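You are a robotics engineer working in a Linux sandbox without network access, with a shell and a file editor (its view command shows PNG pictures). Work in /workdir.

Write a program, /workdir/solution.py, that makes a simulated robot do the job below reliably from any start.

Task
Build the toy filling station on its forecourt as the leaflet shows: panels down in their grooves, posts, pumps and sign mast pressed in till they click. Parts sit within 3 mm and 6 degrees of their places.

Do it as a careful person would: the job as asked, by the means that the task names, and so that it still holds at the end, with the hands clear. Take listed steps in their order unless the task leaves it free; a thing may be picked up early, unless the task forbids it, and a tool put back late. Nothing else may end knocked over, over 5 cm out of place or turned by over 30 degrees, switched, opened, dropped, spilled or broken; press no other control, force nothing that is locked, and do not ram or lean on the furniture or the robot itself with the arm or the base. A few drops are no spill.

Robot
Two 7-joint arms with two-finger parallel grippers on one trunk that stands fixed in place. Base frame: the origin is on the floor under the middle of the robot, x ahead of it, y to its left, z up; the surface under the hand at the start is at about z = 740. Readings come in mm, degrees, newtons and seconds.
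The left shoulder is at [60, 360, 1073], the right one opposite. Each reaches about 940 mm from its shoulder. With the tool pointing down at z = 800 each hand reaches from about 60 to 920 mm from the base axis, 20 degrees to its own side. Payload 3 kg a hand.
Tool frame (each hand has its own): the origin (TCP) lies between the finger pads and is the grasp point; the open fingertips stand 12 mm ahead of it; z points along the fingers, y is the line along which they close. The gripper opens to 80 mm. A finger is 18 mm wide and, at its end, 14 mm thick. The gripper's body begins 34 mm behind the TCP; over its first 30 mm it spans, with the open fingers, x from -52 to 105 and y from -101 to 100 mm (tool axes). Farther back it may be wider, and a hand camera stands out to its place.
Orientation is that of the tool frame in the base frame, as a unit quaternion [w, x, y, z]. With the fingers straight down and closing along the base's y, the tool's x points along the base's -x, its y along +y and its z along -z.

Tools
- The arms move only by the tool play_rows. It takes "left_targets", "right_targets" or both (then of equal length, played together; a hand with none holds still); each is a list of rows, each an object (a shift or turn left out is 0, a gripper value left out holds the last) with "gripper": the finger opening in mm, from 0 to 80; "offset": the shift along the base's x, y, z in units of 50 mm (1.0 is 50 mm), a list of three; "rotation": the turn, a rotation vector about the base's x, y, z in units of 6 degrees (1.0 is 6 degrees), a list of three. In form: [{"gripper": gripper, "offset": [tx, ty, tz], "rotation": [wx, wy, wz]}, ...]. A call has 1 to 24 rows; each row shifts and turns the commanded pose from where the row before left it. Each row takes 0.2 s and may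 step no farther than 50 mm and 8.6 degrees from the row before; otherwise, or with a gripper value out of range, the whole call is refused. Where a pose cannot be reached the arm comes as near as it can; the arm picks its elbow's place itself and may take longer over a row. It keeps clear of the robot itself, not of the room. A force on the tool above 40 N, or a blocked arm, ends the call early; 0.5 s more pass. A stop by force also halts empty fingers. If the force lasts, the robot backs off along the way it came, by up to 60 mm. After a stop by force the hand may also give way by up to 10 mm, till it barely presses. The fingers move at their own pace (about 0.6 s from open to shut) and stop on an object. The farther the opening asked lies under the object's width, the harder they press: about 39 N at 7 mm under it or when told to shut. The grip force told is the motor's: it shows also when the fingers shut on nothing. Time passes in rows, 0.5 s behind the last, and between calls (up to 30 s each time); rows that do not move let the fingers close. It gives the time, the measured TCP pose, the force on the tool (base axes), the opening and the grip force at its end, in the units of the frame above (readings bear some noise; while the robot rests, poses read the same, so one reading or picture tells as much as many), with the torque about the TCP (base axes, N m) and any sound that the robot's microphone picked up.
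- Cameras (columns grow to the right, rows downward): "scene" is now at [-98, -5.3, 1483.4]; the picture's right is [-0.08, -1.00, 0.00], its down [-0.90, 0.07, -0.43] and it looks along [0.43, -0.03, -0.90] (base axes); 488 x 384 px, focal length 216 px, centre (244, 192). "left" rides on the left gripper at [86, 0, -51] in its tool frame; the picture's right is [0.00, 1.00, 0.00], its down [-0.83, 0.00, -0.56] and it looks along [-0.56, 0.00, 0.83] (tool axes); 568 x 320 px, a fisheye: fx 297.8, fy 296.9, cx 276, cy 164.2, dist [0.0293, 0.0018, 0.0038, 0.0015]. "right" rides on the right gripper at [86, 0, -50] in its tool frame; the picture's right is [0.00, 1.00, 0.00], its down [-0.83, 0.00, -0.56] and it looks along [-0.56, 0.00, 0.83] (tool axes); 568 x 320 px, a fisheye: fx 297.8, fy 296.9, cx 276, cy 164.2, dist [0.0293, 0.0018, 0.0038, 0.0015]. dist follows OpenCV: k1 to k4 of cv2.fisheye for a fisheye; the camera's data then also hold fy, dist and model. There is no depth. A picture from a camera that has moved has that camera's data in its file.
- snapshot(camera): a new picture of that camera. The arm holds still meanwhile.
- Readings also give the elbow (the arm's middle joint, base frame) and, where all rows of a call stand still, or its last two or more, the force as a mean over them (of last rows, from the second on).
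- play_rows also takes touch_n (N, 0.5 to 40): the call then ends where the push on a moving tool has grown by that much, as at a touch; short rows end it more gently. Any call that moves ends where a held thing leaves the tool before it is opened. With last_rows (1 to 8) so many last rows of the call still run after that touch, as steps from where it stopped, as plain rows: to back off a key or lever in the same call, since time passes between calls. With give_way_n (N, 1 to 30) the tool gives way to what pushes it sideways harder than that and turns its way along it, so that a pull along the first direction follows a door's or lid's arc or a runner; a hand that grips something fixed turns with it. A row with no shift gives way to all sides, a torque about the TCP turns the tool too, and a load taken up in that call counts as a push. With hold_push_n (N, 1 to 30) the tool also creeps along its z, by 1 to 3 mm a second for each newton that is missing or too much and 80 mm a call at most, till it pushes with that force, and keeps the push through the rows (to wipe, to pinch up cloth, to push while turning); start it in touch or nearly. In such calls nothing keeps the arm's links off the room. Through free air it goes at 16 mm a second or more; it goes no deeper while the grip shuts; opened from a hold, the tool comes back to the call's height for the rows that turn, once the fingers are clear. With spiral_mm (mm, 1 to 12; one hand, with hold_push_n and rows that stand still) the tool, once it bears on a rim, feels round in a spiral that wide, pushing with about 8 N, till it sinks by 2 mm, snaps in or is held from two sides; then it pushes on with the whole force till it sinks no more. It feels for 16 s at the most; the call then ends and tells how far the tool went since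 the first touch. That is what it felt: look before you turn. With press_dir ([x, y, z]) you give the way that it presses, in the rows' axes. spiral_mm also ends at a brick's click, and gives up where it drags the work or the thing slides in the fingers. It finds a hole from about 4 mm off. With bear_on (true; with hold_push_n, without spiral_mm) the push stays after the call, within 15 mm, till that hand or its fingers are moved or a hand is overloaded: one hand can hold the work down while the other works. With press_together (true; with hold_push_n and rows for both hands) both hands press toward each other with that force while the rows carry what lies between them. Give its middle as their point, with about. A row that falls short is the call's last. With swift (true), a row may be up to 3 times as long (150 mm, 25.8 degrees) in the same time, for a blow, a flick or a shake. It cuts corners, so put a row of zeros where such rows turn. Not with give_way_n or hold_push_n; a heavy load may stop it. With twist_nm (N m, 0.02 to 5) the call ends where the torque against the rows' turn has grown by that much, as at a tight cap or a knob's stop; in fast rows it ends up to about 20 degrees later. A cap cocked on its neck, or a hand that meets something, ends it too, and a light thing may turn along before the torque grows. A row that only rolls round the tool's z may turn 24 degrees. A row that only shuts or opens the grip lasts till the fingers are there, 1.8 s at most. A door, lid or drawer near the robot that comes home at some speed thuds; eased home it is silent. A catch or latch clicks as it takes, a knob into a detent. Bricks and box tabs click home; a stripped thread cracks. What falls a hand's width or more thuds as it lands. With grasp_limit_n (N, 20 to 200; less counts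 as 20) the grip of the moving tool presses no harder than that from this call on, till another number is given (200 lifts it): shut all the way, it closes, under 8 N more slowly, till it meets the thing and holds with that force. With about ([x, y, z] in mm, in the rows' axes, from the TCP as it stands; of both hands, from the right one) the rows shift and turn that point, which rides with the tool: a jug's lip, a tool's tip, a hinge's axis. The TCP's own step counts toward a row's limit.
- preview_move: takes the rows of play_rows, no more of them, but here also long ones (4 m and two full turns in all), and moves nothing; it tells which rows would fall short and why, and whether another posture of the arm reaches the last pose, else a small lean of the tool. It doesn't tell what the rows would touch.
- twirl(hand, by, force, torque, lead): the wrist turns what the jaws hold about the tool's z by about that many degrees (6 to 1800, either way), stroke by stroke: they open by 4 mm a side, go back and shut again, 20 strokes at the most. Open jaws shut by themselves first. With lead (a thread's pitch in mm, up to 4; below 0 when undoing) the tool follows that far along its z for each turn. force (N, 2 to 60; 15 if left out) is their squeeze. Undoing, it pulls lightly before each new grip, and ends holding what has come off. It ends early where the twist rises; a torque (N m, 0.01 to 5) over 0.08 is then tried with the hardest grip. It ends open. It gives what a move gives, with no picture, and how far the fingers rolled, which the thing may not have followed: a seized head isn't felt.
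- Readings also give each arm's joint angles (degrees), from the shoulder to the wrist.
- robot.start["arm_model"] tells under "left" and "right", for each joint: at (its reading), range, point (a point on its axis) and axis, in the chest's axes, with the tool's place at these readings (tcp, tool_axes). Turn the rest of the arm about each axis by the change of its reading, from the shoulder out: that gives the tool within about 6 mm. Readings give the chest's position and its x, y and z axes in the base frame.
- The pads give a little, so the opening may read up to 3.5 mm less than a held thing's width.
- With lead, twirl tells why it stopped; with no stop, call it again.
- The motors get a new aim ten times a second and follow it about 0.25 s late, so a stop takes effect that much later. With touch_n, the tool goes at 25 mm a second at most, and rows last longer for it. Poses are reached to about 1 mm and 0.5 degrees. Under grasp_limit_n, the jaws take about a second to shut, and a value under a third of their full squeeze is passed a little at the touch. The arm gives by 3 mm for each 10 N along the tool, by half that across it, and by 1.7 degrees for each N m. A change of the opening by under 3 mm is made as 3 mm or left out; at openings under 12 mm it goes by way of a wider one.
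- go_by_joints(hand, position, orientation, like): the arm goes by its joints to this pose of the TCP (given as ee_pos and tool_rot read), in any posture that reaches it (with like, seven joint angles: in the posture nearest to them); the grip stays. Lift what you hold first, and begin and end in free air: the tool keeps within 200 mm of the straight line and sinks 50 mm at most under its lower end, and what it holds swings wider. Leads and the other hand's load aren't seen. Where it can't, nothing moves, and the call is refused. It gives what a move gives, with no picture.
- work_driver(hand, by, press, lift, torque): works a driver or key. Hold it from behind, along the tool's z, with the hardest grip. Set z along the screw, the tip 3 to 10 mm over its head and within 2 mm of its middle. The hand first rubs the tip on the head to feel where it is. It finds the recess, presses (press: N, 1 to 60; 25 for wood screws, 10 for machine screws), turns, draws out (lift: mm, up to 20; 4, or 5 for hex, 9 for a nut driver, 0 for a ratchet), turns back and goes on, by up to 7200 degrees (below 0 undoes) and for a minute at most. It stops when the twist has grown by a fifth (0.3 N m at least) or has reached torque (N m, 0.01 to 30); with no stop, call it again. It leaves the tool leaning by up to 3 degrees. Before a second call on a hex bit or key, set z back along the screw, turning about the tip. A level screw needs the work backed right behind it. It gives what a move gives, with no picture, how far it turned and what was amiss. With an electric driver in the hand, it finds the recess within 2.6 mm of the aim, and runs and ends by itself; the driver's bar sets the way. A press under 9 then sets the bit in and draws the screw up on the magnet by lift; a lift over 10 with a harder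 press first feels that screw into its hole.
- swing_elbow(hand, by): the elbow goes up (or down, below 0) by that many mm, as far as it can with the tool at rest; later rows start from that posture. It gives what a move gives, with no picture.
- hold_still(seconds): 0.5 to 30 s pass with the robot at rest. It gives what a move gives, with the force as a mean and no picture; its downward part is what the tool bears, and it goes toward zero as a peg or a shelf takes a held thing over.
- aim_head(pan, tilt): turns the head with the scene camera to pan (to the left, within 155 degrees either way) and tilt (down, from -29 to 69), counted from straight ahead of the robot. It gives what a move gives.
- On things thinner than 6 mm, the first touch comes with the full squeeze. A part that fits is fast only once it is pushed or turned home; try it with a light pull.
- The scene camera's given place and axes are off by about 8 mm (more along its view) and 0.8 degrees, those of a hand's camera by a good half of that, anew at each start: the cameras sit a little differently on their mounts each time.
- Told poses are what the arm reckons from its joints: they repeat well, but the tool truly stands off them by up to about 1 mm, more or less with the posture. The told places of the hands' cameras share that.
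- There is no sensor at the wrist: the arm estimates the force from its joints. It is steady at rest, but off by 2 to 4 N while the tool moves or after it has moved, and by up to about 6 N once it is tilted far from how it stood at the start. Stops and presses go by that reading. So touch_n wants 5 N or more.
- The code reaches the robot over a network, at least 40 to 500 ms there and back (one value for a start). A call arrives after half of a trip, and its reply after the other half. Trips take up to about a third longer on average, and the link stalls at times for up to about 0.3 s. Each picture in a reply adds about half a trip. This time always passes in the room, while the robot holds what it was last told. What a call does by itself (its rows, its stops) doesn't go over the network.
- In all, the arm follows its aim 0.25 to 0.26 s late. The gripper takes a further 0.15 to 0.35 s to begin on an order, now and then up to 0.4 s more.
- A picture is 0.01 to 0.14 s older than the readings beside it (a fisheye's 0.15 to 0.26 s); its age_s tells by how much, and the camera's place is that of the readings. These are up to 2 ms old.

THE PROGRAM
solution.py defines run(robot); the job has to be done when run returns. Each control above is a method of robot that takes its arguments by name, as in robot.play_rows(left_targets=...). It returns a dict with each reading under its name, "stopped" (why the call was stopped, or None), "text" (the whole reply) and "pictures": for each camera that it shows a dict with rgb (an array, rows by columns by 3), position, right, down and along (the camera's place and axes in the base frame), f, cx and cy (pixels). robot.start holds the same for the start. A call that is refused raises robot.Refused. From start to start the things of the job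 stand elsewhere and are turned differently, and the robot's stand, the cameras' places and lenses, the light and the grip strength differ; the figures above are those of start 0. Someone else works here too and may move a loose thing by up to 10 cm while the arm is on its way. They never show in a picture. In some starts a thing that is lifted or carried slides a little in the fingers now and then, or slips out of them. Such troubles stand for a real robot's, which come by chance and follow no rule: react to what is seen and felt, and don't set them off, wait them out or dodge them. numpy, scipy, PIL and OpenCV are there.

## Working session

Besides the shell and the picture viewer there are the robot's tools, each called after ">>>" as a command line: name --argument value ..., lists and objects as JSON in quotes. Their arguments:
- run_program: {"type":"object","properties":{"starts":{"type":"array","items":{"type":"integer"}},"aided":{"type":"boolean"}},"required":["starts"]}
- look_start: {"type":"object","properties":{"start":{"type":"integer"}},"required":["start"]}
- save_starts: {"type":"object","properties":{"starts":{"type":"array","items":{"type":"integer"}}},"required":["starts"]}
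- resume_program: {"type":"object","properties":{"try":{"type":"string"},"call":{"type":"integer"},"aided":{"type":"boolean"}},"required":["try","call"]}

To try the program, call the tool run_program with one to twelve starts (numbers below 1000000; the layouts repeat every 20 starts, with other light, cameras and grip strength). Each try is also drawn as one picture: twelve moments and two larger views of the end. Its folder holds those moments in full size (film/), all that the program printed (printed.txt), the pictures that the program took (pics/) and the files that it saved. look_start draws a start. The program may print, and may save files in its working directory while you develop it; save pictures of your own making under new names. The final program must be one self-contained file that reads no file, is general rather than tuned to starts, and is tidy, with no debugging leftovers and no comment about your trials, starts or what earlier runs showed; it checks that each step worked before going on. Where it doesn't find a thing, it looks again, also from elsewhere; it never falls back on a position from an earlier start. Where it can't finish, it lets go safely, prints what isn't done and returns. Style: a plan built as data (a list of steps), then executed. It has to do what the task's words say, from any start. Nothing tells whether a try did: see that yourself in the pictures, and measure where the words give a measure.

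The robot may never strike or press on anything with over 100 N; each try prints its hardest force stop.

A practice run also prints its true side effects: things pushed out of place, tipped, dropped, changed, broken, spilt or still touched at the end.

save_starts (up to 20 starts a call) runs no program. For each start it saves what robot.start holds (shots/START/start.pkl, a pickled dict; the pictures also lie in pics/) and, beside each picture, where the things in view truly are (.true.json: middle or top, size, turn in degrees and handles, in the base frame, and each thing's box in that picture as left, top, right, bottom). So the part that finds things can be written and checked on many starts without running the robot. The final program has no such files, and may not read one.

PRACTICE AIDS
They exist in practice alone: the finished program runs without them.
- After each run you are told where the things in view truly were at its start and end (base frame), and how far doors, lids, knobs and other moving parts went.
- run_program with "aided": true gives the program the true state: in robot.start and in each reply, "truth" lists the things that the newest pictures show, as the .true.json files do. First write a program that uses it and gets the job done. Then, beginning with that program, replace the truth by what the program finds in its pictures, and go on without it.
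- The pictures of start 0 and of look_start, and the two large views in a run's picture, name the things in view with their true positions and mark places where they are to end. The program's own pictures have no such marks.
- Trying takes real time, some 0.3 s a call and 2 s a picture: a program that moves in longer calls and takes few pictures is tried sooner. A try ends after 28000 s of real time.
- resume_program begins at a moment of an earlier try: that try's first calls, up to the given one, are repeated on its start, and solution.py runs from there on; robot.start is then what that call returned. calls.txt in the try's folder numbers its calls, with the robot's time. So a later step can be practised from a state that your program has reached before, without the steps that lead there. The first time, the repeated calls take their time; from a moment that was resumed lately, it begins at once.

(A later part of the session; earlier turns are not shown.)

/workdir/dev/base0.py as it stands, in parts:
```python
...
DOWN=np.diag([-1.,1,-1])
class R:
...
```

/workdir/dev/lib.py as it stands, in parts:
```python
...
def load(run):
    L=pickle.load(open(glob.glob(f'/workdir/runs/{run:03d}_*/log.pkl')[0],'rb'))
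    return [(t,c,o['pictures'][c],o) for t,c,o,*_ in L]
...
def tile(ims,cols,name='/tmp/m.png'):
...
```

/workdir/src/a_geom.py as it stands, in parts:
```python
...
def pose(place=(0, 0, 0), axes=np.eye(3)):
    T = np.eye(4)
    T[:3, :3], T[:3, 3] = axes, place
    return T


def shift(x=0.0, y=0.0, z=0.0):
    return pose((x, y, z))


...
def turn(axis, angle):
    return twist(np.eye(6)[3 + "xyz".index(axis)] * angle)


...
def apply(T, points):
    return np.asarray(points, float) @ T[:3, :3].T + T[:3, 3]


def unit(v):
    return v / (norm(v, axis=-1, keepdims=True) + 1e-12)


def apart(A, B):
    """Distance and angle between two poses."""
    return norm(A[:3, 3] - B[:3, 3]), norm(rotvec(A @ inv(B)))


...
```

```bash
cd /workdir; cat solution.py | head -120; cat lay.py; ls shots/0 shots/0/pics; python -c "
import pickle,json
s=pickle.load(open('shots/0/start.pkl','rb'))
print(s.keys())
print(json.dumps(s['arm_model'],default=str)[:3000])
print(open('shots/0/pics/000_scene.true.json').read()[:3500])
"
```

```text
import numpy as np, cv2, json, pickle
from scipy.spatial.transform import Rotation as Rot
def q2R(q): return Rot.from_quat([q[1],q[2],q[3],q[0]]).as_matrix()
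def R2q(R):
    x,y,z,w=Rot.from_matrix(R).as_quat(); return [float(w),float(x),float(y),float(z)]
def Rx(a): return Rot.from_euler('x',a,degrees=True).as_matrix()
def Ry(a): return Rot.from_euler('y',a,degrees=True).as_matrix()
def Rz(a): return Rot.from_euler('z',a,degrees=True).as_matrix()
DOWN=np.diag([-1.,1,-1])
class R:
    def __init__(s,robot):
        s.r=robot; s.last=robot.start; s.n=0; s.log=[]
    def pose(s,h): return np.array(s.last[h+'_ee_pos'],float),q2R(s.last[h+'_tool_rot'])
    def rows(s,h,p,Rm,step=45,ang=8,grip=None,n=None):
        p0,R0=s.pose(h)
        d=np.array(p,float)-p0; w=Rot.from_matrix(Rm@R0.T).as_rotvec(degrees=True)
        n=n or max(1,int(np.ceil(max(np.linalg.norm(d)/step,np.linalg.norm(w)/ang))))
        row={'offset':(d/n/50).tolist(),'rotation':(w/n/6).tolist()}
        if grip is not None: row['gripper']=grip
        return [dict(row) for _ in range(n)]
    def play(s,h,rows,**k):
        for i in range(0,len(rows),24):
            s.last=s.r.play_rows(**{h+'_targets':rows[i:i+24]},**k)
            if s.last['stopped']: print('STOP',s.last['stopped']); break
        return s.last
    def move(s,h,p,Rm=None,step=45,ang=8,grip=None,**k):
        if Rm is None: Rm=s.pose(h)[1]
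        o=s.play(h,s.rows(h,p,Rm,step,ang,grip),**k)
        p1,R1=s.pose(h)
        print('move',h,np.round(p,1),'err',np.round(p1-p,1),round(np.degrees(Rot.from_matrix(Rm@R1.T).magnitude()),2),'F',o[h+'_ft_force'],'t',o['t'],list(o.get('pictures',{})))
        return o
    def snap(s,c,tag=''):
        o=s.r.snapshot(camera=c)
        s.log.append((tag,c,o))
        return o
    def save(s):
        pickle.dump(s.log,open('log.pkl','wb'))
    def camto(s,h,target,dist,Rm):
        along=Rm@np.array([-0.56,0,0.83]); along/=np.linalg.norm(along)
        cam=np.array(target)-dist*along
        return cam-Rm@np.array([86,0,-50.5])
    def show(s,h,tag):
        o=s.last
        extra=[l[:90] for l in o['text'].split('\n') if not l.startswith(('left_','right_','t:','chest','head','left joints','right joints'))]
        w=Rot.from_matrix(q2R(o[h+'_tool_rot'])@DOWN.T).as_rotvec(degrees=True)
        print(tag,o['t'],o[h+'_ee_pos'],np.round(w,1),'F',o[h+'_ft_force'],'M',o[h+'_wrist_torque'],'gap',o[h+'_finger_gap'],o[h+'_grip_force'],extra)
    def step(s,h,d,n=1,z=0,quiet=False,**k):
        s.last=s.r.play_rows(**{h+'_targets':[{'offset':[x/50/n for x in d]}]*n+[{}]*z},**k)
        if not quiet: s.show(h,f'step{np.round(d,1)} {k or ""}')
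    def truth(s,h,name):
        o=s.snap(h,name); print([(t['centre'],t['yaw'],t['tilt'],t['foot_top_z']) for t in o['truth'] if name in t['name']])
def run(robot):
    r=R(robot)
    def look(h,t,d,yaw=0,tilt=34,tag=''):
        Rm=Rz(yaw)@Ry(tilt)@DOWN
        p=r.camto(h,t,d,Rm); r.play(h,r.rows(h,p,Rm)+[{}]); r.snap(h,tag); r.log[-1]+=(r.last,)
    for h,away in (('right',('left',[420,400,1050])),('left',('right',[420,-400,1050]))):
        r.move(*away,DOWN)
        s=1 if h=='right' else -1
        for yaw,tilt,d,t in ((0,34,230,[455,-10]),(0,0,220,[455,-10]),(0,-15,220,[470,-10]),(-70,0,220,[455,-10]),(-70,30,200,[470,-10]),(0,20,170,[490,40]),(0,20,170,[490,-60]),(70,30,200,[470,-10]),(70,0,220,[455,-10]),(120,20,220,[455,-10]),(170,20,220,[455,-10]),(90,34,300,[455,-10])):
            look(h,t+[762],d,yaw*s,tilt,'cal')
        r.move(h,[420,-300*s,1000],DOWN)
    # hand-over geometry: part axis a (to its top), giver's approach g
    a=np.array([0,1,1])/2**.5; g=np.array([0,1,-1])/2**.5; c=np.array([470,0,950.])
    RR=np.c_[-a,np.cross(g,-a),g]
    RL=np.c_[g,np.cross(-a,g),-a]
    r.move('left',[470,250,1050],DOWN)
    r.move('right',c+a*8-g*4,RR,grip=28); print(r.last['right_joint angles'])
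    for nm,RL in (('X',RL),('Y',np.c_[[-1,0,0],np.cross(-a,[-1,0,0]),-a])):
        r.move('left',c+a*150,RL,grip=38 if nm=='X' else 30); print(r.last['left_joint angles'])
        print(nm,robot.preview_move(left_targets=[{'offset':(-a*10/50).tolist()}]*14)['text'])
        r.move('left',c+a*70,RL); r.snap('left','ho'); r.snap('right','ho')
        r.move('left',c+a*46,RL,step=6); r.show('left','near'); r.snap('left','ho'); r.snap('scene','ho')
        r.move('left',c+a*150,RL)
    r.save()
import json,pickle
for s in range(20):
    t=json.load(open(f'shots/{s}/pics/000_scene.true.json'))['things']
    st=pickle.load(open(f'shots/{s}/start.pkl','rb'))
    b=[x for x in t if 'board' in x['name']][0]
    c=b['centre']
    out=[]
    for x in t:
        n=x['name']
        if 'size' not in x: print('  NOSIZE',x); continue
        if 'post' in n or 'panel' in n or 'board' in n: continue
        out.append(f"{n.replace('toy ','').replace('fuel ','').replace('filling station ','')[-10:]}({x['centre'][0]-c[0]:.0f},{x['centre'][1]-c[1]:.0f},{x['centre'][2]:.0f},y{x['yaw']:.0f},t{x['tilt']})")
    print(s,c,b['yaw'],' '.join(out))
    pp=[(x['name'][:3],x['centre'][0]-c[0],x['centre'][1]-c[1],x['yaw']) for x in t if 'size' in x and ('post' in x['name'] or 'panel' in x['name'])]
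    if s==0 or pp!=p0: print('    ',pp)
    if s==0:p0=pp
shots/0:
pics
start.pkl

shots/0/pics:
000_left.json
000_left.png
000_left.true.json
000_right.json
000_right.png
000_right.true.json
000_scene.json
000_scene.png
000_scene.true.json
dict_keys(['stopped', 'text', 't', 'left_ee_pos', 'left_tool_rot', 'left_ft_force', 'left_wrist_torque', 'left_finger_gap', 'left_grip_force', 'left_joint angles', 'left_elbow', 'right_ee_pos', 'right_tool_rot', 'right_ft_force', 'right_wrist_torque', 'right_finger_gap', 'right_grip_force', 'right_joint angles', 'right_elbow', 'chest position', 'chest axes', 'head pan, tilt', 'pictures', 'arm_model'])
{"left": {"at": [19.02, -1.75, 5.19, 118.12, 0.15, 63.55, 24.16], "range": [[-164.0, 164.0], [-99.0, 99.0], [-164.0, 164.0], [6.0, 174.0], [-164.0, 164.0], [-33.0, 179.0], [-209.0, 119.0]], "point": [[60.0, 360.0, 0.0], [60.0, 360.0, 0.0], [50.9, 363.1, 315.9], [126.1, 329.3, 318.4], [473.4, 173.5, 221.6], [473.4, 173.5, 221.6], [553.8, 137.4, 114.7]], "axis": [[0.0, 0.0, -1.0], [0.3259, 0.9454, 0.0], [0.0288, -0.0099, -0.9995], [0.4101, 0.912, 0.0028], [-0.8175, 0.3663, 0.4444], [0.409, 0.9125, 0.0003], [-0.0012, 0.0002, 1.0]], "slides": [false, false, false, false, false, false, false], "tcp": [554.0, 137.4, 14.7], "tool_axes": [[-1.0, -0.0004, -0.0012], [-0.0004, 1.0, -0.0002], [0.0012, -0.0002, -1.0]]}, "right": {"at": [5.9, -6.67, 5.61, 137.98, 0.84, 48.7, 10.85], "range": [[-164.0, 164.0], [-99.0, 99.0], [-164.0, 164.0], [6.0, 174.0], [-164.0, 164.0], [-33.0, 179.0], [-209.0, 119.0]], "point": [[60.0, -360.0, 0.0], [60.0, -360.0, 0.0], [23.5, -363.8, 313.9], [103.8, -347.4, 323.4], [440.2, -281.3, 131.7], [440.2, -281.3, 131.7], [526.5, -264.7, 24.6]], "axis": [[0.0, 0.0, 1.0], [-0.1027, 0.9947, 0.0], [-0.1155, -0.0119, 0.9932], [-0.1989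, 0.98, -0.0114], [0.7373, 0.142, -0.6605], [-0.1894, 0.9819, -0.0003], [-0.0007, -0.0005, -1.0]], "slides": [false, false, false, false, false, false, false], "tcp": [526.4, -264.7, -75.4], "tool_axes": [[-1.0, -0.0012, 0.0007], [-0.0012, 1.0, -0.0005], [-0.0007, -0.0005, -1.0]]}}
{"time_s": 0.0, "things": [{"name": "red door panel", "centre": [450.0, 200.0, 782.0], "size": [63.0, 4.0, 69.0], "yaw": -90.0, "tilt": 0, "foot_top_z": [748.0, 817.0], "box": [172, 137, 193, 150]}, {"name": "blue window panel", "centre": [450.0, 300.0, 782.0], "size": [63.0, 4.0, 69.0], "yaw": -90.0, "tilt": 0, "foot_top_z": [748.0, 817.0], "box": [146, 139, 168, 151]}, {"name": "yellow wall panel", "centre": [535.0, 200.0, 782.0], "size": [63.0, 4.0, 69.0], "yaw": -90.0, "tilt": 0, "foot_top_z": [748.0, 817.0], "box": [173, 120, 193, 133]}, {"name": "red shop roof", "centre": [485.0, -409.0, 762.0], "size": [92.0, 92.0, 28.0], "yaw": 171.0, "tilt": 0, "foot_top_z": [748.0, 776.0], "box": [318, 122, 342, 141]}, {"name": "black toy ramp", "centre": [304.0, 8.0, 758.0], "size": [56.0, 64.0, 20.0], "yaw": -175.0, "tilt": 0, "foot_top_z": [748.0, 768.0], "box": [224, 167, 243, 184]}, {"name": "grooved post", "centre": [360.0, 175.0, 792.0], "size": [16.0, 16.0, 87.0], "yaw": -90.0, "tilt": 0, "foot_top_z": [749.0, 836.0], "box": [183, 154, 192, 168]}, {"name": "grooved post", "centre": [360.0, 230.0, 792.0], "size": [16.0, 16.0, 87.0], "yaw": -90.0, "tilt": 0, "foot_top_z": [749.0, 836.0], "box": [168, 155, 178, 169]}, {"name": "grooved post", "centre": [360.0, 285.0, 792.0], "size": [16.0, 16.0, 87.0], "yaw": -90.0, "tilt": 0, "foot_top_z": [749.0, 836.0], "box": [152, 156, 164, 170]}, {"name": "grooved post", "centre": [360.0, 340.0, 792.0], "size": [16.0, 16.0, 87.0], "yaw": -90.0, "tilt": 0,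 "foot_top_z": [749.0, 836.0], "box": [136, 157, 149, 171]}, {"name": "red toy fuel pump", "centre": [533.0, -190.0, 762.0], "size": [28.0, 20.0, 64.0], "yaw": -87.0, "tilt": 90, "foot_top_z": [748.0, 776.0], "box": [269, 120, 285, 129]}, {"name": "green toy fuel pump", "centre": [333.0, -182.0, 758.0], "size": [28.0, 20.0, 64.0], "yaw": 80.0, "tilt": 90, "foot_top_z": [748.0, 768.0], "box": [278, 157, 287, 173]}, {"name": "yellow sign mast", "centre": [489.0, -195.0, 755.0], "size": [40.0, 14.0, 106.0], "yaw": -158.0, "tilt": 90, "foot_top_z": [748.0, 762.0], "box": [266, 128, 291, 142]}, {"name": "filling station kit board", "centre": [440.0, -30.0, 752.0], "size": [860.0, 340.0, 24.0], "yaw": -90.0, "tilt": 0, "foot_top_z": [740.0, 764.0], "box": [130, 110, 356, 193]}, {"name": "toy forecourt", "centre": [455.0, -16.0, 755.0], "size": [242.0, 180.0, 14.0], "yaw": -90.0, "tilt": 0, "foot_top_z": [748.0, 762.0], "box": [207, 124, 269, 165]}, {"name": "filling station leaflet", "centre": [757.0, -16.0, 873.0], "size": [420.0, 193.0, 265.0], "yaw": -98.0, "tilt": 0, "foot_top_z": [740.0, 1005.0], "box": [177, 24, 287, 111]}]}
```

View /workdir/start0/pics/000_scene.png

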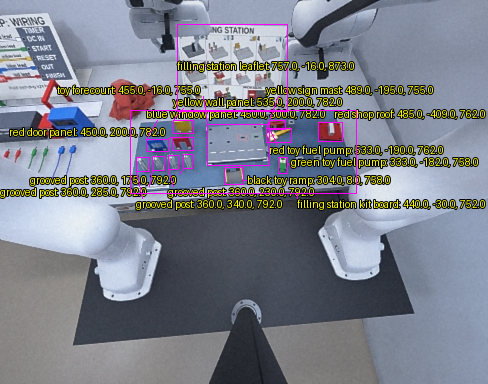

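```bash
cd /workdir; python lay.py | cut -c1-330; ls runs/004_start0 runs/004_start0/pics | head -50
```

```text
0 [440.0, -30.0, 752.0] -90.0  shop roof(45,-379,762,y171,t0) black ramp(-136,38,758,y-175,t0) red pump(93,-160,762,y-87,t90) green pump(-107,-152,758,y80,t90)  sign mast(49,-165,755,y-158,t90) forecourt(15,14,755,y-90,t0) leaflet(317,14,873,y-98,t0)
     [('red', 10.0, 230.0, -90.0), ('blu', 10.0, 330.0, -90.0), ('yel', 95.0, 230.0, -90.0), ('gro', -80.0, 205.0, -90.0), ('gro', -80.0, 260.0, -90.0), ('gro', -80.0, 315.0, -90.0), ('gro', -80.0, 370.0, -90.0)]
1 [690.0, 20.0, 752.0] -90.0  shop roof(-99,-365,762,y72,t0) black ramp(14,-209,758,y-172,t0) red pump(-25,-273,758,y-180,t90) green pump(95,-156,758,y-97,t90)  sign mast(-22,-129,755,y91,t90) forecourt(15,14,755,y-90,t0)
2 [590.0, 20.0, 752.0] -90.0  shop roof(114,-367,762,y-56,t0) black ramp(-164,-237,758,y99,t0) red pump(-41,-272,758,y-44,t90) green pump(-41,-172,758,y-178,t90)  sign mast(68,-262,755,y-175,t90) forecourt(15,14,755,y-90,t0) leaflet(312,51,873,y-95,t0)
  NOSIZE {'name': 'red t-shirt', 'centre': [783.0, 402.0, 772.0], 'corners': [[682.0, 453.0, 743.0], [830.0, 284.0, 748.0], [881.0, 358.0, 742.0], [712.0, 501.0, 744.0]], 'top_z': 851.0, 'own_corners': [[704.0, 397.0, 741.0], [776.0, 406.0, 741.0], [832.0, 303.0, 741.0], [728.0, 478.0, 741.0]], 'lies_open': 0.2, 'neck': [866.0, 
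3 [490.0, -80.0, 752.0] -90.0  shop roof(136,-369,762,y-21,t0) black ramp(-164,-161,758,y21,t0) red pump(119,-163,758,y-122,t90) green pump(-71,-173,758,y-76,t90)  sign mast(50,-200,755,y140,t90) leaflet(309,100,873,y-89,t0) forecourt(15,14,755,y-90,t0)
4 [490.0, -30.0, 752.0] -90.0  shop roof(62,-396,762,y14,t0) black ramp(-130,-230,758,y97,t0) red pump(-154,-108,758,y95,t90) green pump(63,-174,758,y-86,t90)  sign mast(-36,-161,755,y-134,t90) forecourt(15,14,755,y-90,t0) leaflet(310,-53,873,y-83,t0)
5 [490.0, 20.0, 752.0] -90.0  shop roof(148,-360,762,y-68,t0) black ramp(22,-289,758,y173,t0) red pump(-160,35,758,y-39,t90) green pump(60,-148,758,y68,t90)  sign mast(-60,-302,755,y167,t90) forecourt(15,14,755,y-90,t0) leaflet(337,58,873,y-104,t0)
6 [490.0, -80.0, 752.0] -90.0  shop roof(128,-375,762,y-116,t0) black ramp(-125,1,758,y97,t0) red pump(3,-287,758,y127,t90) green pump(-110,-124,758,y77,t90)  sign mast(-163,-80,757,y-93,t101) forecourt(15,14,755,y-90,t0)
  NOSIZE {'name': 'red t-shirt', 'centre': [733.0, 551.0, 772.0], 'corners': [[632.0, 603.0, 743.0], [780.0, 434.0, 748.0], [831.0, 507.0, 742.0], [662.0, 651.0, 744.0]], 'top_z': 851.0, 'own_corners': [[654.0, 546.0, 741.0], [726.0, 556.0, 741.0], [782.0, 453.0, 741.0], [678.0, 628.0, 741.0]], 'lies_open': 0.2, 'neck': [816.0, 
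7 [440.0, 70.0, 752.0] -90.0  shop roof(175,-373,762,y135,t7) black ramp(-96,-169,758,y-59,t0) red pump(-124,10,758,y-107,t90) green pump(64,-243,758,y-98,t90)  sign mast(120,-144,755,y-117,t90) forecourt(15,14,755,y-90,t0) leaflet(312,-35,873,y-90,t0)
  NOSIZE {'name': 'red t-shirt', 'centre': [883.0, 501.0, 772.0], 'corners': [[782.0, 553.0, 743.0], [930.0, 384.0, 748.0], [981.0, 457.0, 742.0], [812.0, 601.0, 744.0]], 'top_z': 851.0, 'own_corners': [[804.0, 496.0, 741.0], [876.0, 506.0, 741.0], [932.0, 403.0, 741.0], [828.0, 578.0, 741.0]], 'lies_open': 0.2, 'neck': [966.0, 
8 [590.0, 20.0, 752.0] -90.0  shop roof(-150,-306,762,y178,t0) black ramp(-27,-192,758,y-144,t0) red pump(-169,63,758,y48,t90) green pump(-101,-181,758,y-99,t90)  sign mast(-107,-79,755,y-27,t90) forecourt(15,14,755,y-90,t0) leaflet(295,59,873,y-87,t0)
9 [490.0, 70.0, 752.0] -90.0  shop roof(-33,-411,762,y-6,t0) black ramp(7,-255,758,y-61,t0) red pump(-167,-65,758,y36,t90) green pump(26,-170,758,y69,t90)  sign mast(84,-291,755,y-84,t90) leaflet(313,11,873,y-94,t0) forecourt(15,14,755,y-90,t0)
10 [590.0, 20.0, 752.0] -90.0  shop roof(105,-418,762,y155,t0) black ramp(-20,-224,758,y24,t0) red pump(-106,-155,758,y-96,t90) green pump(-46,-155,758,y131,t90)  sign mast(127,-270,755,y-102,t90) forecourt(15,14,755,y-90,t0) leaflet(320,27,873,y-85,t0)
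11 [590.0, -30.0, 752.0] -90.0  shop roof(-38,-422,762,y-171,t0) black ramp(42,-219,758,y131,t0) red pump(-153,-283,758,y122,t90) green pump(-138,-47,758,y103,t90)  sign mast(-63,-245,755,y130,t90) forecourt(15,14,755,y-90,t0) leaflet(333,66,873,y-90,t0)
12 [590.0, 20.0, 752.0] -90.0  shop roof(-5,-375,762,y91,t0) black ramp(-152,-20,758,y-120,t0) red pump(-132,-212,758,y-34,t90) green pump(-154,-150,758,y110,t90)  sign mast(-73,-195,755,y66,t90) forecourt(15,14,755,y-90,t0)
  NOSIZE {'name': 'red t-shirt', 'centre': [733.0, 452.0, 772.0], 'corners': [[632.0, 503.0, 743.0], [780.0, 334.0, 748.0], [831.0, 408.0, 742.0], [662.0, 551.0, 744.0]], 'top_z': 851.0, 'own_corners': [[654.0, 447.0, 741.0], [726.0, 456.0, 741.0], [782.0, 353.0, 741.0], [678.0, 528.0, 741.0]], 'lies_open': 0.2, 'neck': [816.0, 
13 [440.0, -30.0, 752.0] -90.0  shop roof(73,-426,762,y75,t0) black ramp(-103,-162,758,y-77,t0) red pump(-127,-39,758,y155,t90) green pump(38,-261,758,y-47,t90)  sign mast(-44,-245,755,y110,t90) forecourt(15,14,755,y-90,t0) leaflet(328,82,873,y-94,t0)
  NOSIZE {'name': 'red t-shirt', 'centre': [833.0, 502.0, 772.0], 'corners': [[732.0, 553.0, 743.0], [880.0, 384.0, 748.0], [931.0, 458.0, 742.0], [762.0, 601.0, 744.0]], 'top_z': 851.0, 'own_corners': [[754.0, 497.0, 741.0], [826.0, 506.0, 741.0], [882.0, 403.0, 741.0], [778.0, 578.0, 741.0]], 'lies_open': 0.2, 'neck': [916.0, 
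14 [540.0, 20.0, 752.0] -90.0  shop roof(118,-392,762,y125,t0) black ramp(123,-175,758,y-7,t0) red pump(-141,-126,758,y100,t90) green pump(-47,-184,758,y-151,t90)  sign mast(35,-169,755,y-151,t90) forecourt(15,14,755,y-90,t0) leaflet(318,33,873,y-98,t0)
15 [590.0, 20.0, 752.0] -90.0  shop roof(62,-424,762,y40,t0) black ramp(-126,-54,758,y23,t0) red pump(-157,-296,758,y-11,t90) green pump(-15,-206,758,y-16,t90)  sign mast(54,-185,755,y142,t90) forecourt(15,14,755,y-90,t0) leaflet(306,-71,873,y-85,t0)
16 [590.0, -30.0, 752.0] -90.0  shop roof(27,-386,762,y-165,t0) black ramp(-164,-6,758,y169,t0) red pump(-88,-154,758,y124,t90) green pump(50,-173,758,y136,t90)  sign mast(3,-299,755,y128,t90) forecourt(15,14,755,y-90,t0)
  NOSIZE {'name': 'red t-shirt', 'centre': [733.0, 552.0, 772.0], 'corners': [[632.0, 603.0, 743.0], [780.0, 434.0, 748.0], [831.0, 508.0, 742.0], [662.0, 651.0, 744.0]], 'top_z': 851.0, 'own_corners': [[654.0, 547.0, 741.0], [726.0, 556.0, 741.0], [782.0, 453.0, 741.0], [678.0, 628.0, 741.0]], 'lies_open': 0.2, 'neck': [816.0, 
17 [440.0, 70.0, 752.0] -90.0  shop roof(28,-369,762,y99,t0) black ramp(-162,24,758,y-26,t0) red pump(-148,-70,758,y119,t90) green pump(97,-181,758,y143,t90)  sign mast(35,-129,755,y71,t90) forecourt(15,14,755,y-90,t0) leaflet(325,42,873,y-100,t0)
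  NOSIZE {'name': 'red t-shirt', 'centre': [733.0, 551.0, 772.0], 'corners': [[632.0, 603.0, 743.0], [780.0, 434.0, 748.0], [831.0, 507.0, 742.0], [662.0, 651.0, 744.0]], 'top_z': 851.0, 'own_corners': [[654.0, 546.0, 741.0], [726.0, 556.0, 741.0], [782.0, 453.0, 741.0], [678.0, 628.0, 741.0]], 'lies_open': 0.2, 'neck': [816.0, 
18 [440.0, 70.0, 752.0] -90.0  shop roof(20,-401,762,y120,t0) black ramp(-9,-158,758,y71,t0) red pump(-88,-190,758,y-105,t90) green pump(-156,-245,758,y38,t90)  sign mast(126,-261,755,y-94,t90) leaflet(330,-5,873,y-100,t0) forecourt(15,14,755,y-90,t0)
19 [540.0, 20.0, 752.0] -90.0  shop roof(10,-407,762,y-148,t0) black ramp(-160,-122,758,y-27,t0) red pump(-120,-207,758,y133,t90) green pump(-32,-137,758,y-80,t90)  sign mast(-166,-289,755,y136,t90) forecourt(15,14,755,y-90,t0) leaflet(293,-48,873,y-92,t0)
runs/004_start0:
calls.txt
film
film.png
log.pkl
pics
printed.txt
solution.py

runs/004_start0/pics:
000_left.json
000_left.png
000_right.json
000_right.png
000_scene.json
000_scene.png
003_right.json
003_right.png
006_right.json
006_right.png
008_right.json
008_right.png
010_right.json
010_right.png
013_right.json
013_right.png
015_right.json
015_right.png
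018_right.json
018_right.png
020_right.json
020_right.png
023_right.json
023_right.png
025_right.json
025_right.png
028_right.json
028_right.png
030_right.json
030_right.png
033_right.json
033_right.png
035_right.json
035_right.png
038_right.json
038_right.png
040_right.json
040_right.png
043_right.json
043_right.png
```

```bash
cd /workdir; cat dev/mont.py; python - <<'E'
exec(open('dev/lib.py').read())
L=load(4)
print([(i,t,c) for i,(t,c,p,o) in enumerate(L)])
E
```

```text
import sys
from PIL import Image
# mont.py out cols scale rot files...
out,cols,sc,rot=sys.argv[1],int(sys.argv[2]),float(sys.argv[3]),int(sys.argv[4])
ims=[Image.open(f).convert('RGB') for f in sys.argv[5:]]
ims=[i.rotate(rot,expand=True).resize((int(i.width*sc),int(i.height*sc)),Image.BICUBIC) for i in ims]
w=max(i.width for i in ims);h=max(i.height for i in ims)
W=Image.new('RGB',(w*cols,h*((len(ims)+cols-1)//cols)))
for k,i in enumerate(ims): W.paste(i,(w*(k%cols),h*(k//cols)))
W.save(out)
[(0, 'court', 'right'), (1, 'court', 'right'), (2, 'court', 'right'), (3, 'court', 'right'), (4, 'tab', 'right'), (5, 'ramp', 'right'), (6, 'ramp', 'right'), (7, 'ramp', 'right'), (8, 'green', 'right'), (9, 'green', 'right'), (10, 'green', 'right'), (11, 'redmast', 'right'), (12, 'redmast', 'right'), (13, 'redmast', 'right'), (14, 'redmast', 'right'), (15, 'roof', 'right'), (16, 'roof', 'right'), (17, 'roof', 'right'), (18, 'right', 'right'), (19, 'left', 'left'), (20, 'posts', 'left'), (21, 'posts', 'left'), (22, 'posts', 'left'), (23, 'door', 'left'), (24, 'window', 'left'), (25, 'wall', 'left'), (26, 'wall', 'left'), (27, 'wall', 'left')]
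```

```bash
cd /workdir; python - <<'E'
exec(open('dev/lib.py').read())
L=load(4)
ims=[np.ascontiguousarray(L[i][2]['rgb'][::-1,::-1]) for i in (0,18,19,5,11,15)]
tile(ims,2)
E
```

```text
(972, 1144, 3)
```

View /tmp/m.png

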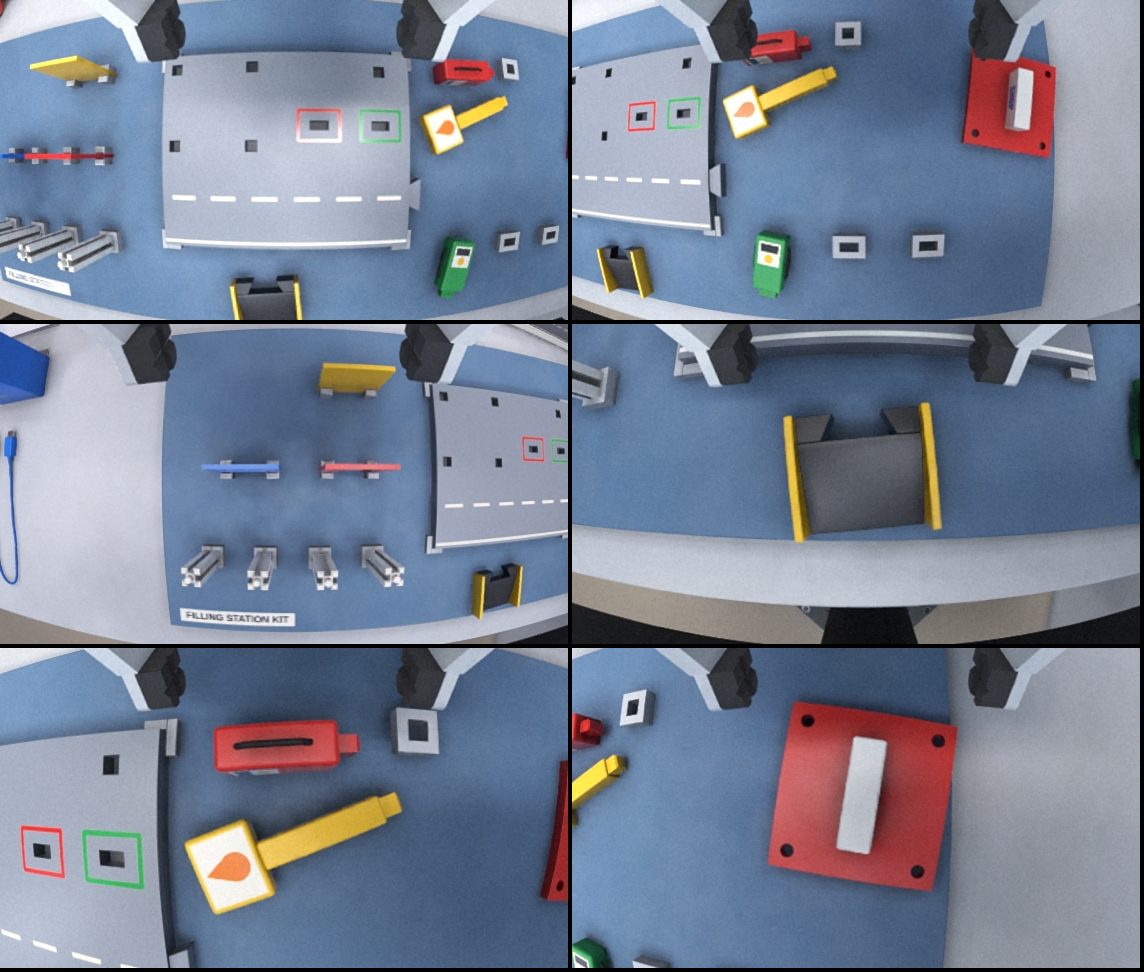

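```bash
cd /workdir; ls runs/003_start0/pics runs/002_start1 runs/002_start1/* pics | head -60; cat runs/003_start0/solution.py | tail -20
```

```text
pics:

runs/002_start1:
pics

runs/002_start1/pics:
000_left.json
000_left.png
000_right.json
000_right.png
000_scene.json
000_scene.png

runs/003_start0/pics:
000_left.json
000_left.png
000_right.json
000_right.png
000_scene.json
000_scene.png
003_right.json
003_right.png
006_right.json
006_right.png
008_right.json
008_right.png
010_right.json
010_right.png
013_right.json
013_right.png
015_right.json
015_right.png
017_right.json
017_right.png
019_right.json
019_right.png
022_right.json
022_right.png
024_right.json
024_right.png
026_right.json
026_right.png
028_right.json
028_right.png
031_right.json
031_right.png
    def camto(s,h,target,dist,Rm):
        along=Rm@np.array([-0.56,0,0.83]); along/=np.linalg.norm(along)
        cam=np.array(target)-dist*along
        return cam-Rm@np.array([86,0,-50.5])
def run(robot):
    r=R(robot)
    o=r.move('left',[450,300,1050],DOWN)
    print(o['text']); print(o.keys())
    # leaflet
    n=Rz(-8)@np.array([1,0,0])
    Rm=Rz(-8)@Ry(-22)@DOWN
    c=np.array([757,-16,873.])
    p=r.camto('right',c,330,Rm); r.move('right',p,Rm); o=r.snap('right'); print(o['text'])
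    up=Rz(-8)@np.array([0.55,0,0.83]); lf=Rz(-8)@np.array([0,1,0])
    for v in (70,0,-75):
        for u in ((-150,-50,50,150) if v!=0 else (150,50,-50,-150)):
            t=c+up*v+lf*u
            p=r.camto('right',t,165,Rm); r.move('right',p,Rm); r.snap('right')
    r.move('right',[450,-100,1000],DOWN)
    r.save()
```

```bash
cd /workdir; python - <<'E'
exec(open('dev/lib.py').read())
ims=[cv2.imread(f'runs/003_start0/pics/{n}_right.png')[::-1,::-1,::-1] for n in ('015','017','022','024','026','028')]
tile([np.ascontiguousarray(i) for i in ims],2)
E
```

```text
(972, 1144, 3)
```

View /tmp/m.png

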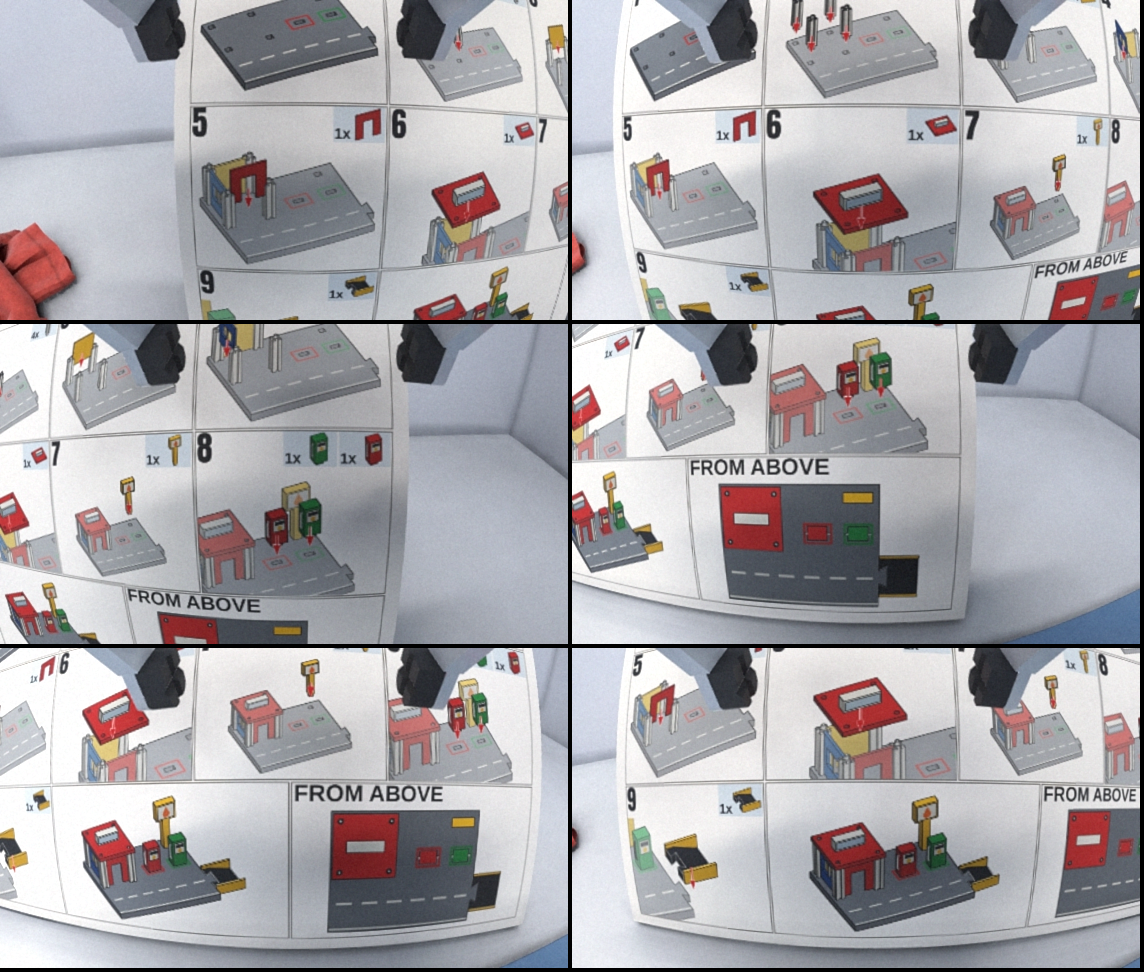

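```bash
cd /workdir; python - <<'E'
exec(open('dev/lib.py').read())
L=pickle.load(open('runs/008_start0/log.pkl','rb'))
for e in L:
    if len(e)>3:
        t,c,o,r=e
        q=r[c+'_tool_rot']; R=Rotation.from_quat([*q[1:],q[0]]).as_matrix()
        print(c,np.round(r[c+'_ee_pos']),np.round(Rotation.from_matrix(R@DOWN[:3,:3].T).as_euler('ZYX',degrees=True)),np.round(r[c+'_joint angles']),np.round(r[c+'_elbow']),r['stopped'])
print(L[0][3]['text'])
E
cat runs/008_start0/printed.txt | cut -c1-300; cat runs/008_start0/calls.txt | head -8 | cut -c1-200
```

```text
right [497. -10. 901.] [ 0. 34.  0.] [ 19.  32.  16. 100.  10.  78.  30.] [ 274. -263. 1300.] None
right [418. -10. 894.] [0. 0. 0.] [ 28.   9.  16. 137.  -4.  34.  48.] [ 162. -280. 1373.] None
right [401. -11. 880.] [  0. -15.  -0.] [ 36.   8.   9. 145. -35.  20.  76.] [ 152. -278. 1375.] None
right [442.  25. 894.] [-70.  -0.  -0.] [ 36.  14.   9. 129.  -4.  37. 118.] [ 180. -256. 1358.] None
right [482. -43. 875.] [-70.  30.   0.] [ 11.  16.  21. 133.  46.  34.  62.] [ 214. -300. 1355.] None
right [512.  40. 849.] [ 0. 20. -0.] [ 22.  36.  18. 101.   2.  60.  38.] [ 281. -242. 1282.] None
right [512. -60. 851.] [ 0. 20.  0.] [ 15.  27.  17. 115.   3.  56.  29.] [ 262. -282. 1318.] None
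right [482.  24. 875.] [70. 30.  0.] [ 26.  36.  23.  97. -24.  80. -10.] [ 268. -220. 1283.] None
right [442. -46. 894.] [70.  0.  0.] [  9.   9.  30. 138.  -8.  34. -25.] [ 173. -301. 1373.] None
right [450.  -1. 899.] [120.  20.  -0.] [ 18.  17.  30. 125. -36.  52. -47.] [ 202. -271. 1353.] None
right [445.  -8. 899.] [170.  20.   0.] [ 11.  11.  32. 137. -49.  29. -86.] [ 178. -293. 1370.] None
right [454.  33. 972.] [90. 34. -1.] [ 28.  26.  28. 100. -30.  88. -24.] [ 222. -229. 1325.] None
left [497.  -9. 902.] [ 0. 34.  0.] [25. 33. 10. 97. 14. 80. 30.] [ 271.  244. 1294.] None
left [417. -10. 894.] [-0. -0. -0.] [ 37.  11.   9. 135.  -3.  35.  48.] [ 163.  267. 1369.] None
left [400. -11. 880.] [  0. -15.   0.] [ 46.   9.   1. 142. -32.  22.  76.] [ 152.  263. 1371.] None
left [442. -44. 894.] [70. -0. -0.] [ 45.  16.   1. 126.  -1.  38. 117.] [ 176.  240. 1353.] None
left [483.  24. 875.] [70. 30.  0.] [ 22.  17.  12. 131.  48.  36.  62.] [ 210.  281. 1352.] None
left [512.  39. 850.] [-0. 20. -0.] [ 24.  28.  10. 112.   7.  57.  28.] [ 258.  259. 1313.] None
left [512. -60. 850.] [-0. 20. -0.] [30. 37. 11. 98.  7. 61. 36.] [ 272.  219. 1277.] None
left [482. -43. 874.] [-70.  30.  -0.] [ 34.  38.  16.  93. -20.  80. -12.] [ 259.  199. 1275.] None
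left [443.  26. 894.] [-70.   0.   0.] [ 19.  10.  22. 136.  -7.  35. -24.] [ 175.  288. 1370.] None
left [449. -20. 898.] [-120.   20.   -0.] [ 26.  19.  23. 122. -33.  53. -48.] [ 201.  254. 1348.] None
left [445. -11. 899.] [-170.   20.    0.] [ 20.  12.  25. 135. -47.  30. -86.] [ 179.  280. 1366.] None
left [455. -54. 971.] [-90.  34.  -0.] [ 36.  28.  21.  95. -27.  89. -25.] [ 219.  209. 1315.] None
t: 5.2
left_ee_pos: [421.1, 399.7, 1049.9]
left_tool_rot: [0.001, -0.001, 1.0, 0.0]
left_ft_force: [-2.1, 0.3, -1.5]
left_wrist_torque: [-0.12, -0.45, -0.15]
left_finger_gap: 80.0
left_grip_force: 0.1
left_joint angles: [5.2, -32.2, -11.0, 152.8, -6.8, 59.1, -0.6]
left_elbow: [-38.2, 385.1, 1383.0]
right_ee_pos: [497.2, -9.9, 901.4]
right_tool_rot: [-0.292, 0.0, 0.956, 0.0]
right_ft_force: [-0.1, 0.3, 0.3]
right_wrist_torque: [0.11, 0.04, 0.1]
right_finger_gap: 80.0
right_grip_force: 0.1
right_joint angles: [18.6, 31.8, 16.4, 99.8, 10.2, 78.3, 30.1]
right_elbow: [274.0, -263.0, 1300.0]
right joints allow a turn about the tool's z of: [100.0, -280.0]
chest position: [-0.2, 0.1, 1072.9]
chest axes: [[1.0, 0.0001, 0.0001], [-0.0001, 1.0, 0.0], [-0.0001, 0.0, 1.0]]
head pan, tilt: [-4.5, 64.2]
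move left [ 420  400 1050] err [ 0.5 -0.1 -0.1] 0.11 F [-0.6, -0.6, -0.1] t 2.8 []
move right [ 420 -300 1000] err [-0.6 -0.3 -0.7] 0.41 F [-0.2, 0.8, 0.4] t 35.0 []
move right [ 420 -400 1050] err [-0.1  0.   0.4] 0.26 F [-0.8, -1.1, 0.6] t 36.3 []
move left [ 420  300 1000] err [ 0.4 -0.3  0.2] 0.43 F [0.0, -0.5, -0.6] t 70.0 []
move left [ 470  250 1050] err [0.2 0.3 0.2] 0.43 F [-2.2, 0.5, -1.0] t 71.1 []
move right [470.    2.8 958.5] err [-0.6  0.2  0.5] 0.41 F [-0.1, 1.3, 0.0] t 74.4 []
[54.1, 4.9, -17.8, 136.1, 79.2, 36.8, -119.9]
move left [ 470.   106.1 1056.1] err [0.  0.2 0.5] 0.24 F [0.0, -0.7, 2.5] t 77.7 []
[55.0, -17.8, -31.8, 144.8, 50.4, 42.5, -103.2]
X every row is in reach
move left [470.   49.5 999.5] err [ 0.1 -0.4 -0.4] 0.46 F [0.1, -1.0, 1.2] t 79.0 []
move left [470.   32.5 982.5] err [-0.1  0.3  0.5] 0.24 F [-0.6, -0.2, 1.3] t 80.9 []
near 80.9 [469.9, 32.8, 983.0] [-35.1 -35.4 -84.7] F [-0.6, -0.2, 1.3] M [-0.18, -0.09, 0.13] gap 37.8 0.1 []
move left [ 470.   106.1 1056.1] err [-0.9 -0.1  0.3] 0.46 F [1.1, -1.4, 0.9] t 82.7 []
move left [ 470.   106.1 1056.1] err [ 1.4  0.2 -0.1] 0.69 F [-0.8, -2.1, 0.7] t 85.8 []
[46.4, -16.1, -23.7, 144.2, 53.4, 44.5, -14.3]
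Y every row is in reach
move left [470.   49.5 999.5] err [-1.   0.1  0.1] 0.41 F [-2.0, -0.8, 1.1] t 87.2 []
move left [470.   32.5 982.5] err [ 0.6 -0.8 -0.1] 0.18 F [-1.1, 0.2, 2.7] t 89.3 []
near 89.3 [470.6, 31.7, 982.4] [-44.9   0.1  -0.1] F [-1.1, 0.2, 2.7] M [0.09, -0.09, 0.02] gap 29.8 0.1 []
move left [ 470.   106.1 1056.1] err [0.5 0.9 0.2] 0.14 F [-0.3, -2.7, 1.9] t 91.1 []
1 2.8 s play_rows
2 5.2 s play_rows
3 5.4 s snapshot
4 7.4 s play_rows
5 7.5 s snapshot
6 8.8 s play_rows
7 9.0 s snapshot
8 11.8 s play_rows
```

```bash
cd /workdir; cat > src/d_arm.py <<'E'
# ---------------------------------------------------------------- the arms

class Trouble(Exception):
    """A step did not go as it should."""


class Chain:
    """An arm's joints, from the model that the robot gives."""

    EASY = np.array([20.0, 5.0, 10.0, 125.0, 0.0, 55.0, -45.0])
    LOOSE = np.array([150.0, 150.0, 45.0, 120.0, 150.0, 150.0, 500.0])

    def __init__(self, model, chest):
        self.at = np.array(model["at"])
        self.low, self.high = np.array(model["range"]).T
        self.low[3] = max(self.low[3], 35.0)
        self.points = apply(chest, model["point"])
        self.axes = unit(np.array(model["axis"]) @ chest[:3, :3].T)
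        self.tool = chest @ pose(model["tcp"], Rotation.from_matrix(np.transpose(model["tool_axes"])).as_matrix())

    def forward(self, angles):
        """Tool poses, and the joints' points and axes, for rows of joint angles."""
        T, points, axes = np.tile(np.eye(4), (len(angles), 1, 1)), [], []
        for j, change in enumerate(np.radians(angles - self.at).T):
            points.append(T[:, :3, :3] @ self.points[j] + T[:, :3, 3])
            axes.append(T[:, :3, :3] @ self.axes[j])
            link = np.tile(np.eye(4), (len(angles), 1, 1))
            link[:, :3, :3] = Rotation.from_rotvec(np.outer(change, self.axes[j])).as_matrix()
            link[:, :3, 3] = self.points[j] - link[:, :3, :3] @ self.points[j]
            T = T @ link
        return T @ self.tool, np.stack(points, 1), np.stack(axes, 1)

    def strain(self, angles):
        """Measures whose squares tell how awkward a posture is, and their slopes."""
        near = np.maximum(angles - self.high + 25, 0) + np.minimum(angles - self.low - 25, 0)
        return (angles - self.EASY) / self.LOOSE + near / 12, 1 / self.LOOSE + (near != 0) / 12

    def settle(self, targets, angles):
        """Joint angles near the given ones that reach the poses, and their cost; inf if none do."""
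        for share in np.r_[np.full(30, 0.4), np.zeros(5)]:
            tools, points, axes = self.forward(angles)
            askew = Rotation.from_matrix(targets[:, :3, :3] @ tools[:, :3, :3].transpose(0, 2, 1))
            miss = np.hstack([(targets - tools)[:, :3, 3] / 300, askew.as_rotvec()])
            J = np.concatenate([np.cross(axes, tools[:, None, :3, 3] - points) / 300, axes], 2)
            strain, slope = self.strain(angles)
            give = (slope.min(1, keepdims=True) / slope) ** 2
            ease = -share * np.radians(strain / slope)
            rest = miss - np.einsum("nji,nj->ni", J, ease)
            stiff = np.einsum("nji,nj,njk->nik", J, give, J) + 1e-5 * np.eye(6)
            step = np.degrees(ease + give * (J @ np.linalg.solve(stiff, rest[..., None]))[..., 0])
            step /= np.maximum(np.abs(step).max(1, keepdims=True) / 25, 1)
            angles = np.clip(angles + step, self.low, self.high)
        return angles, np.where(norm(miss, axis=1) < 0.004, (strain ** 2).sum(1), np.inf)

    def solve(self, targets):
        """The easiest posture for each pose, and its cost."""
        seeds = np.repeat([self.EASY + np.eye(7)[6] * wrist for wrist in (-90, 90)], len(targets), axis=0)
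        angles, cost = self.settle(np.array([*targets, *targets]), seeds)
        best = cost.reshape(2, -1).argmin(0) * len(targets) + np.arange(len(targets))
        return angles[best], cost[best]
E
python - <<'E'
exec(open('dev/lib.py').read())
import time
s=pickle.load(open('shots/0/start.pkl','rb'))
chest=pose(s['chest position'],np.transpose(s['chest axes']))
L=pickle.load(open('runs/008_start0/log.pkl','rb'))
for h in ('right','left'):
    ch=Chain(s['arm_model'][h],chest)
    Ts=[];Q=[]
    for e in L:
        if len(e)>3 and e[1]==h:
            r=e[3]; q=r[h+'_tool_rot']; Ts.append(pose(r[h+'_ee_pos'],Rotation.from_quat([*q[1:],q[0]]).as_matrix())); Q.append(r[h+'_joint angles'])
    Ts.append(shift(477,-40,810)@turn('z',90)@DOWN);Q.append(Q[-1])
    Ts.append(shift(477,-40,810)@turn('z',-90)@DOWN);Q.append(Q[-1])
    for x in (700,750,800,850): Ts.append(shift(x,-40,810)@DOWN);Q.append(Q[-1])
    Ts=np.array(Ts);Q=np.array(Q)
    F=ch.forward(Q)[0]
    t=time.time();a,c=ch.solve(Ts);print(time.time()-t)
    for T,f,q,aa,cc in zip(Ts,F,Q,a,c): print(np.round(apart(T,f),1),np.round(q),np.round(aa),round(cc,2))
t=time.time();a,c=ch.solve(np.repeat(Ts,15,0));print(len(a),time.time()-t)
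E
```

```text
0.04181528091430664
[0.8 0.2] [ 19.  32.  16. 100.  10.  78.  30.] [ 23.  31.  11. 100.  13.  79.  28.] 0.13
[0.5 0. ] [ 28.   9.  16. 137.  -4.  34.  48.] [ 33.   9.  11. 137.  -3.  34.  46.] 0.07
[0.1 0.1] [ 36.   8.   9. 145. -35.  20.  76.] [ 34.   8.  11. 145. -35.  21.  77.] 0.2
[0.3 0. ] [ 36.  14.   9. 129.  -4.  37. 118.] [ 92.  21. -46. 128.  23.  40.  99.] 2.35
[1.  0.1] [ 11.  16.  21. 133.  46.  34.  62.] [ 21.  15.  11. 133.  49.  36.  60.] 0.18
[1.1 0.2] [ 22.  36.  18. 101.   2.  60.  38.] [ 29.  35.  11. 101.   7.  60.  34.] 0.11
[1.1 0.1] [ 15.  27.  17. 115.   3.  56.  29.] [ 21.  27.  10. 115.   7.  56.  26.] 0.05
[0.7 0.1] [ 26.  36.  23.  97. -24.  80. -10.] [ 38.  34.  10.  98. -17.  78. -15.] 0.14
[0.5 0.1] [  9.   9.  30. 138.  -8.  34. -25.] [ 28.   8.  11. 138.  -2.  34. -29.] 0.04
[0.5 0.1] [ 18.  17.  30. 125. -36.  52. -47.] [ 37.  15.  11. 126. -29.  49. -52.] 0.06
[0.6 0. ] [ 11.  11.  32. 137. -49.  29. -86.] [ 32.   9.  10. 138. -42.  27. -90.] 0.14
[0.6 0.1] [ 28.  26.  28. 100. -30.  88. -24.] [ 43.  24.  10. 100. -24.  86. -28.] 0.15
[178.7  34.1] [ 28.  26.  28. 100. -30.  88. -24.] [ 27.  24.  10. 132.  -9.  25. -46.] 0.06
[178.7 179.8] [ 28.  26.  28. 100. -30.  88. -24.] [ 85.  34. -44. 129.  44.  34.  97.] 2.1
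[302.8  94.7] [ 28.  26.  28. 100. -30.  88. -24.] [20. 49.  8. 85. -9. 47. 31.] 0.23
[344.6  94.7] [ 28.  26.  28. 100. -30.  88. -24.] [19. 58.  8. 67. -9. 55. 29.] 0.38
[388.3  94.7] [ 28.  26.  28. 100. -30.  88. -24.] [23. 76.  2. 35. -2. 70. 24.] inf
[433.4  94.7] [ 28.  26.  28. 100. -30.  88. -24.] [22. 83. -0. 35.  0. 75. 22.] inf
0.034193992614746094
[0.5 0.1] [25. 33. 10. 97. 14. 80. 30.] [25. 33. 11. 97. 13. 80. 30.] 0.15
[1.1 0.2] [ 37.  11.   9. 135.  -3.  35.  48.] [ 35.  11.  11. 135.  -4.  35.  48.] 0.07
[0.4 0.1] [ 46.   9.   1. 142. -32.  22.  76.] [ 36.  10.  11. 141. -35.  22.  79.] 0.2
[0.2 0.1] [ 45.  16.   1. 126.  -1.  38. 117.] [ 93.  24. -47. 125.  26.  41.  99.] 2.36
[0.7 0.1] [ 22.  17.  12. 131.  48.  36.  62.] [ 23.  17.  11. 131.  49.  36.  62.] 0.18
[0.6 0.1] [ 24.  28.  10. 112.   7.  57.  28.] [ 23.  28.  10. 112.   7.  57.  28.] 0.06
[0.7 0.1] [30. 37. 11. 98.  7. 61. 36.] [30. 37. 11. 98.  7. 61. 36.] 0.13
[0.5 0.1] [ 34.  38.  16.  93. -20.  80. -12.] [ 39.  37.  10.  94. -17.  79. -14.] 0.17
[0.8 0.1] [ 19.  10.  22. 136.  -7.  35. -24.] [ 30.  10.  11. 136.  -4.  35. -26.] 0.03
[0.4 0.2] [ 26.  19.  23. 122. -33.  53. -48.] [ 38.  17.  11. 122. -29.  51. -51.] 0.06
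[0.3 0.1] [ 20.  12.  25. 135. -47.  30. -86.] [ 34.  11.  11. 135. -42.  28. -89.] 0.14
[0.6 0.2] [ 36.  28.  21.  95. -27.  89. -25.] [ 44.  27.  10.  95. -23.  88. -28.] 0.18
[162.8 180. ] [ 36.  28.  21.  95. -27.  89. -25.] [ -13.   52.   58.  116.  -61.   50. -189.] 1.93
[162.8  34. ] [ 36.  28.  21.  95. -27.  89. -25.] [ 33.  30.  10. 121. -10.  30. -39.] 0.07
[293.6  94.9] [ 36.  28.  21.  95. -27.  89. -25.] [26. 57.  9. 70. -9. 54. 36.] 0.36
[336.5  94.9] [ 36.  28.  21.  95. -27.  89. -25.] [28. 71.  4. 43. -4. 66. 31.] 4.45
[381.1  94.9] [ 36.  28.  21.  95. -27.  89. -25.] [28. 82. -0. 35.  0. 74. 28.] inf
[426.9  94.9] [ 36.  28.  21.  95. -27.  89. -25.] [31. 86. -5. 35.  6. 79. 24.] inf
270 0.23974013328552246
```

```bash
cd /workdir; python - <<'E'
exec(open('dev/lib.py').read())
L=load(4)
ims=[np.ascontiguousarray(L[i][2]['rgb'][::-1,::-1][40:300,130:440]) for i in (23,24,25,20,8,9)]
tile(ims,3)
E
```

```text
(528, 942, 3)
```

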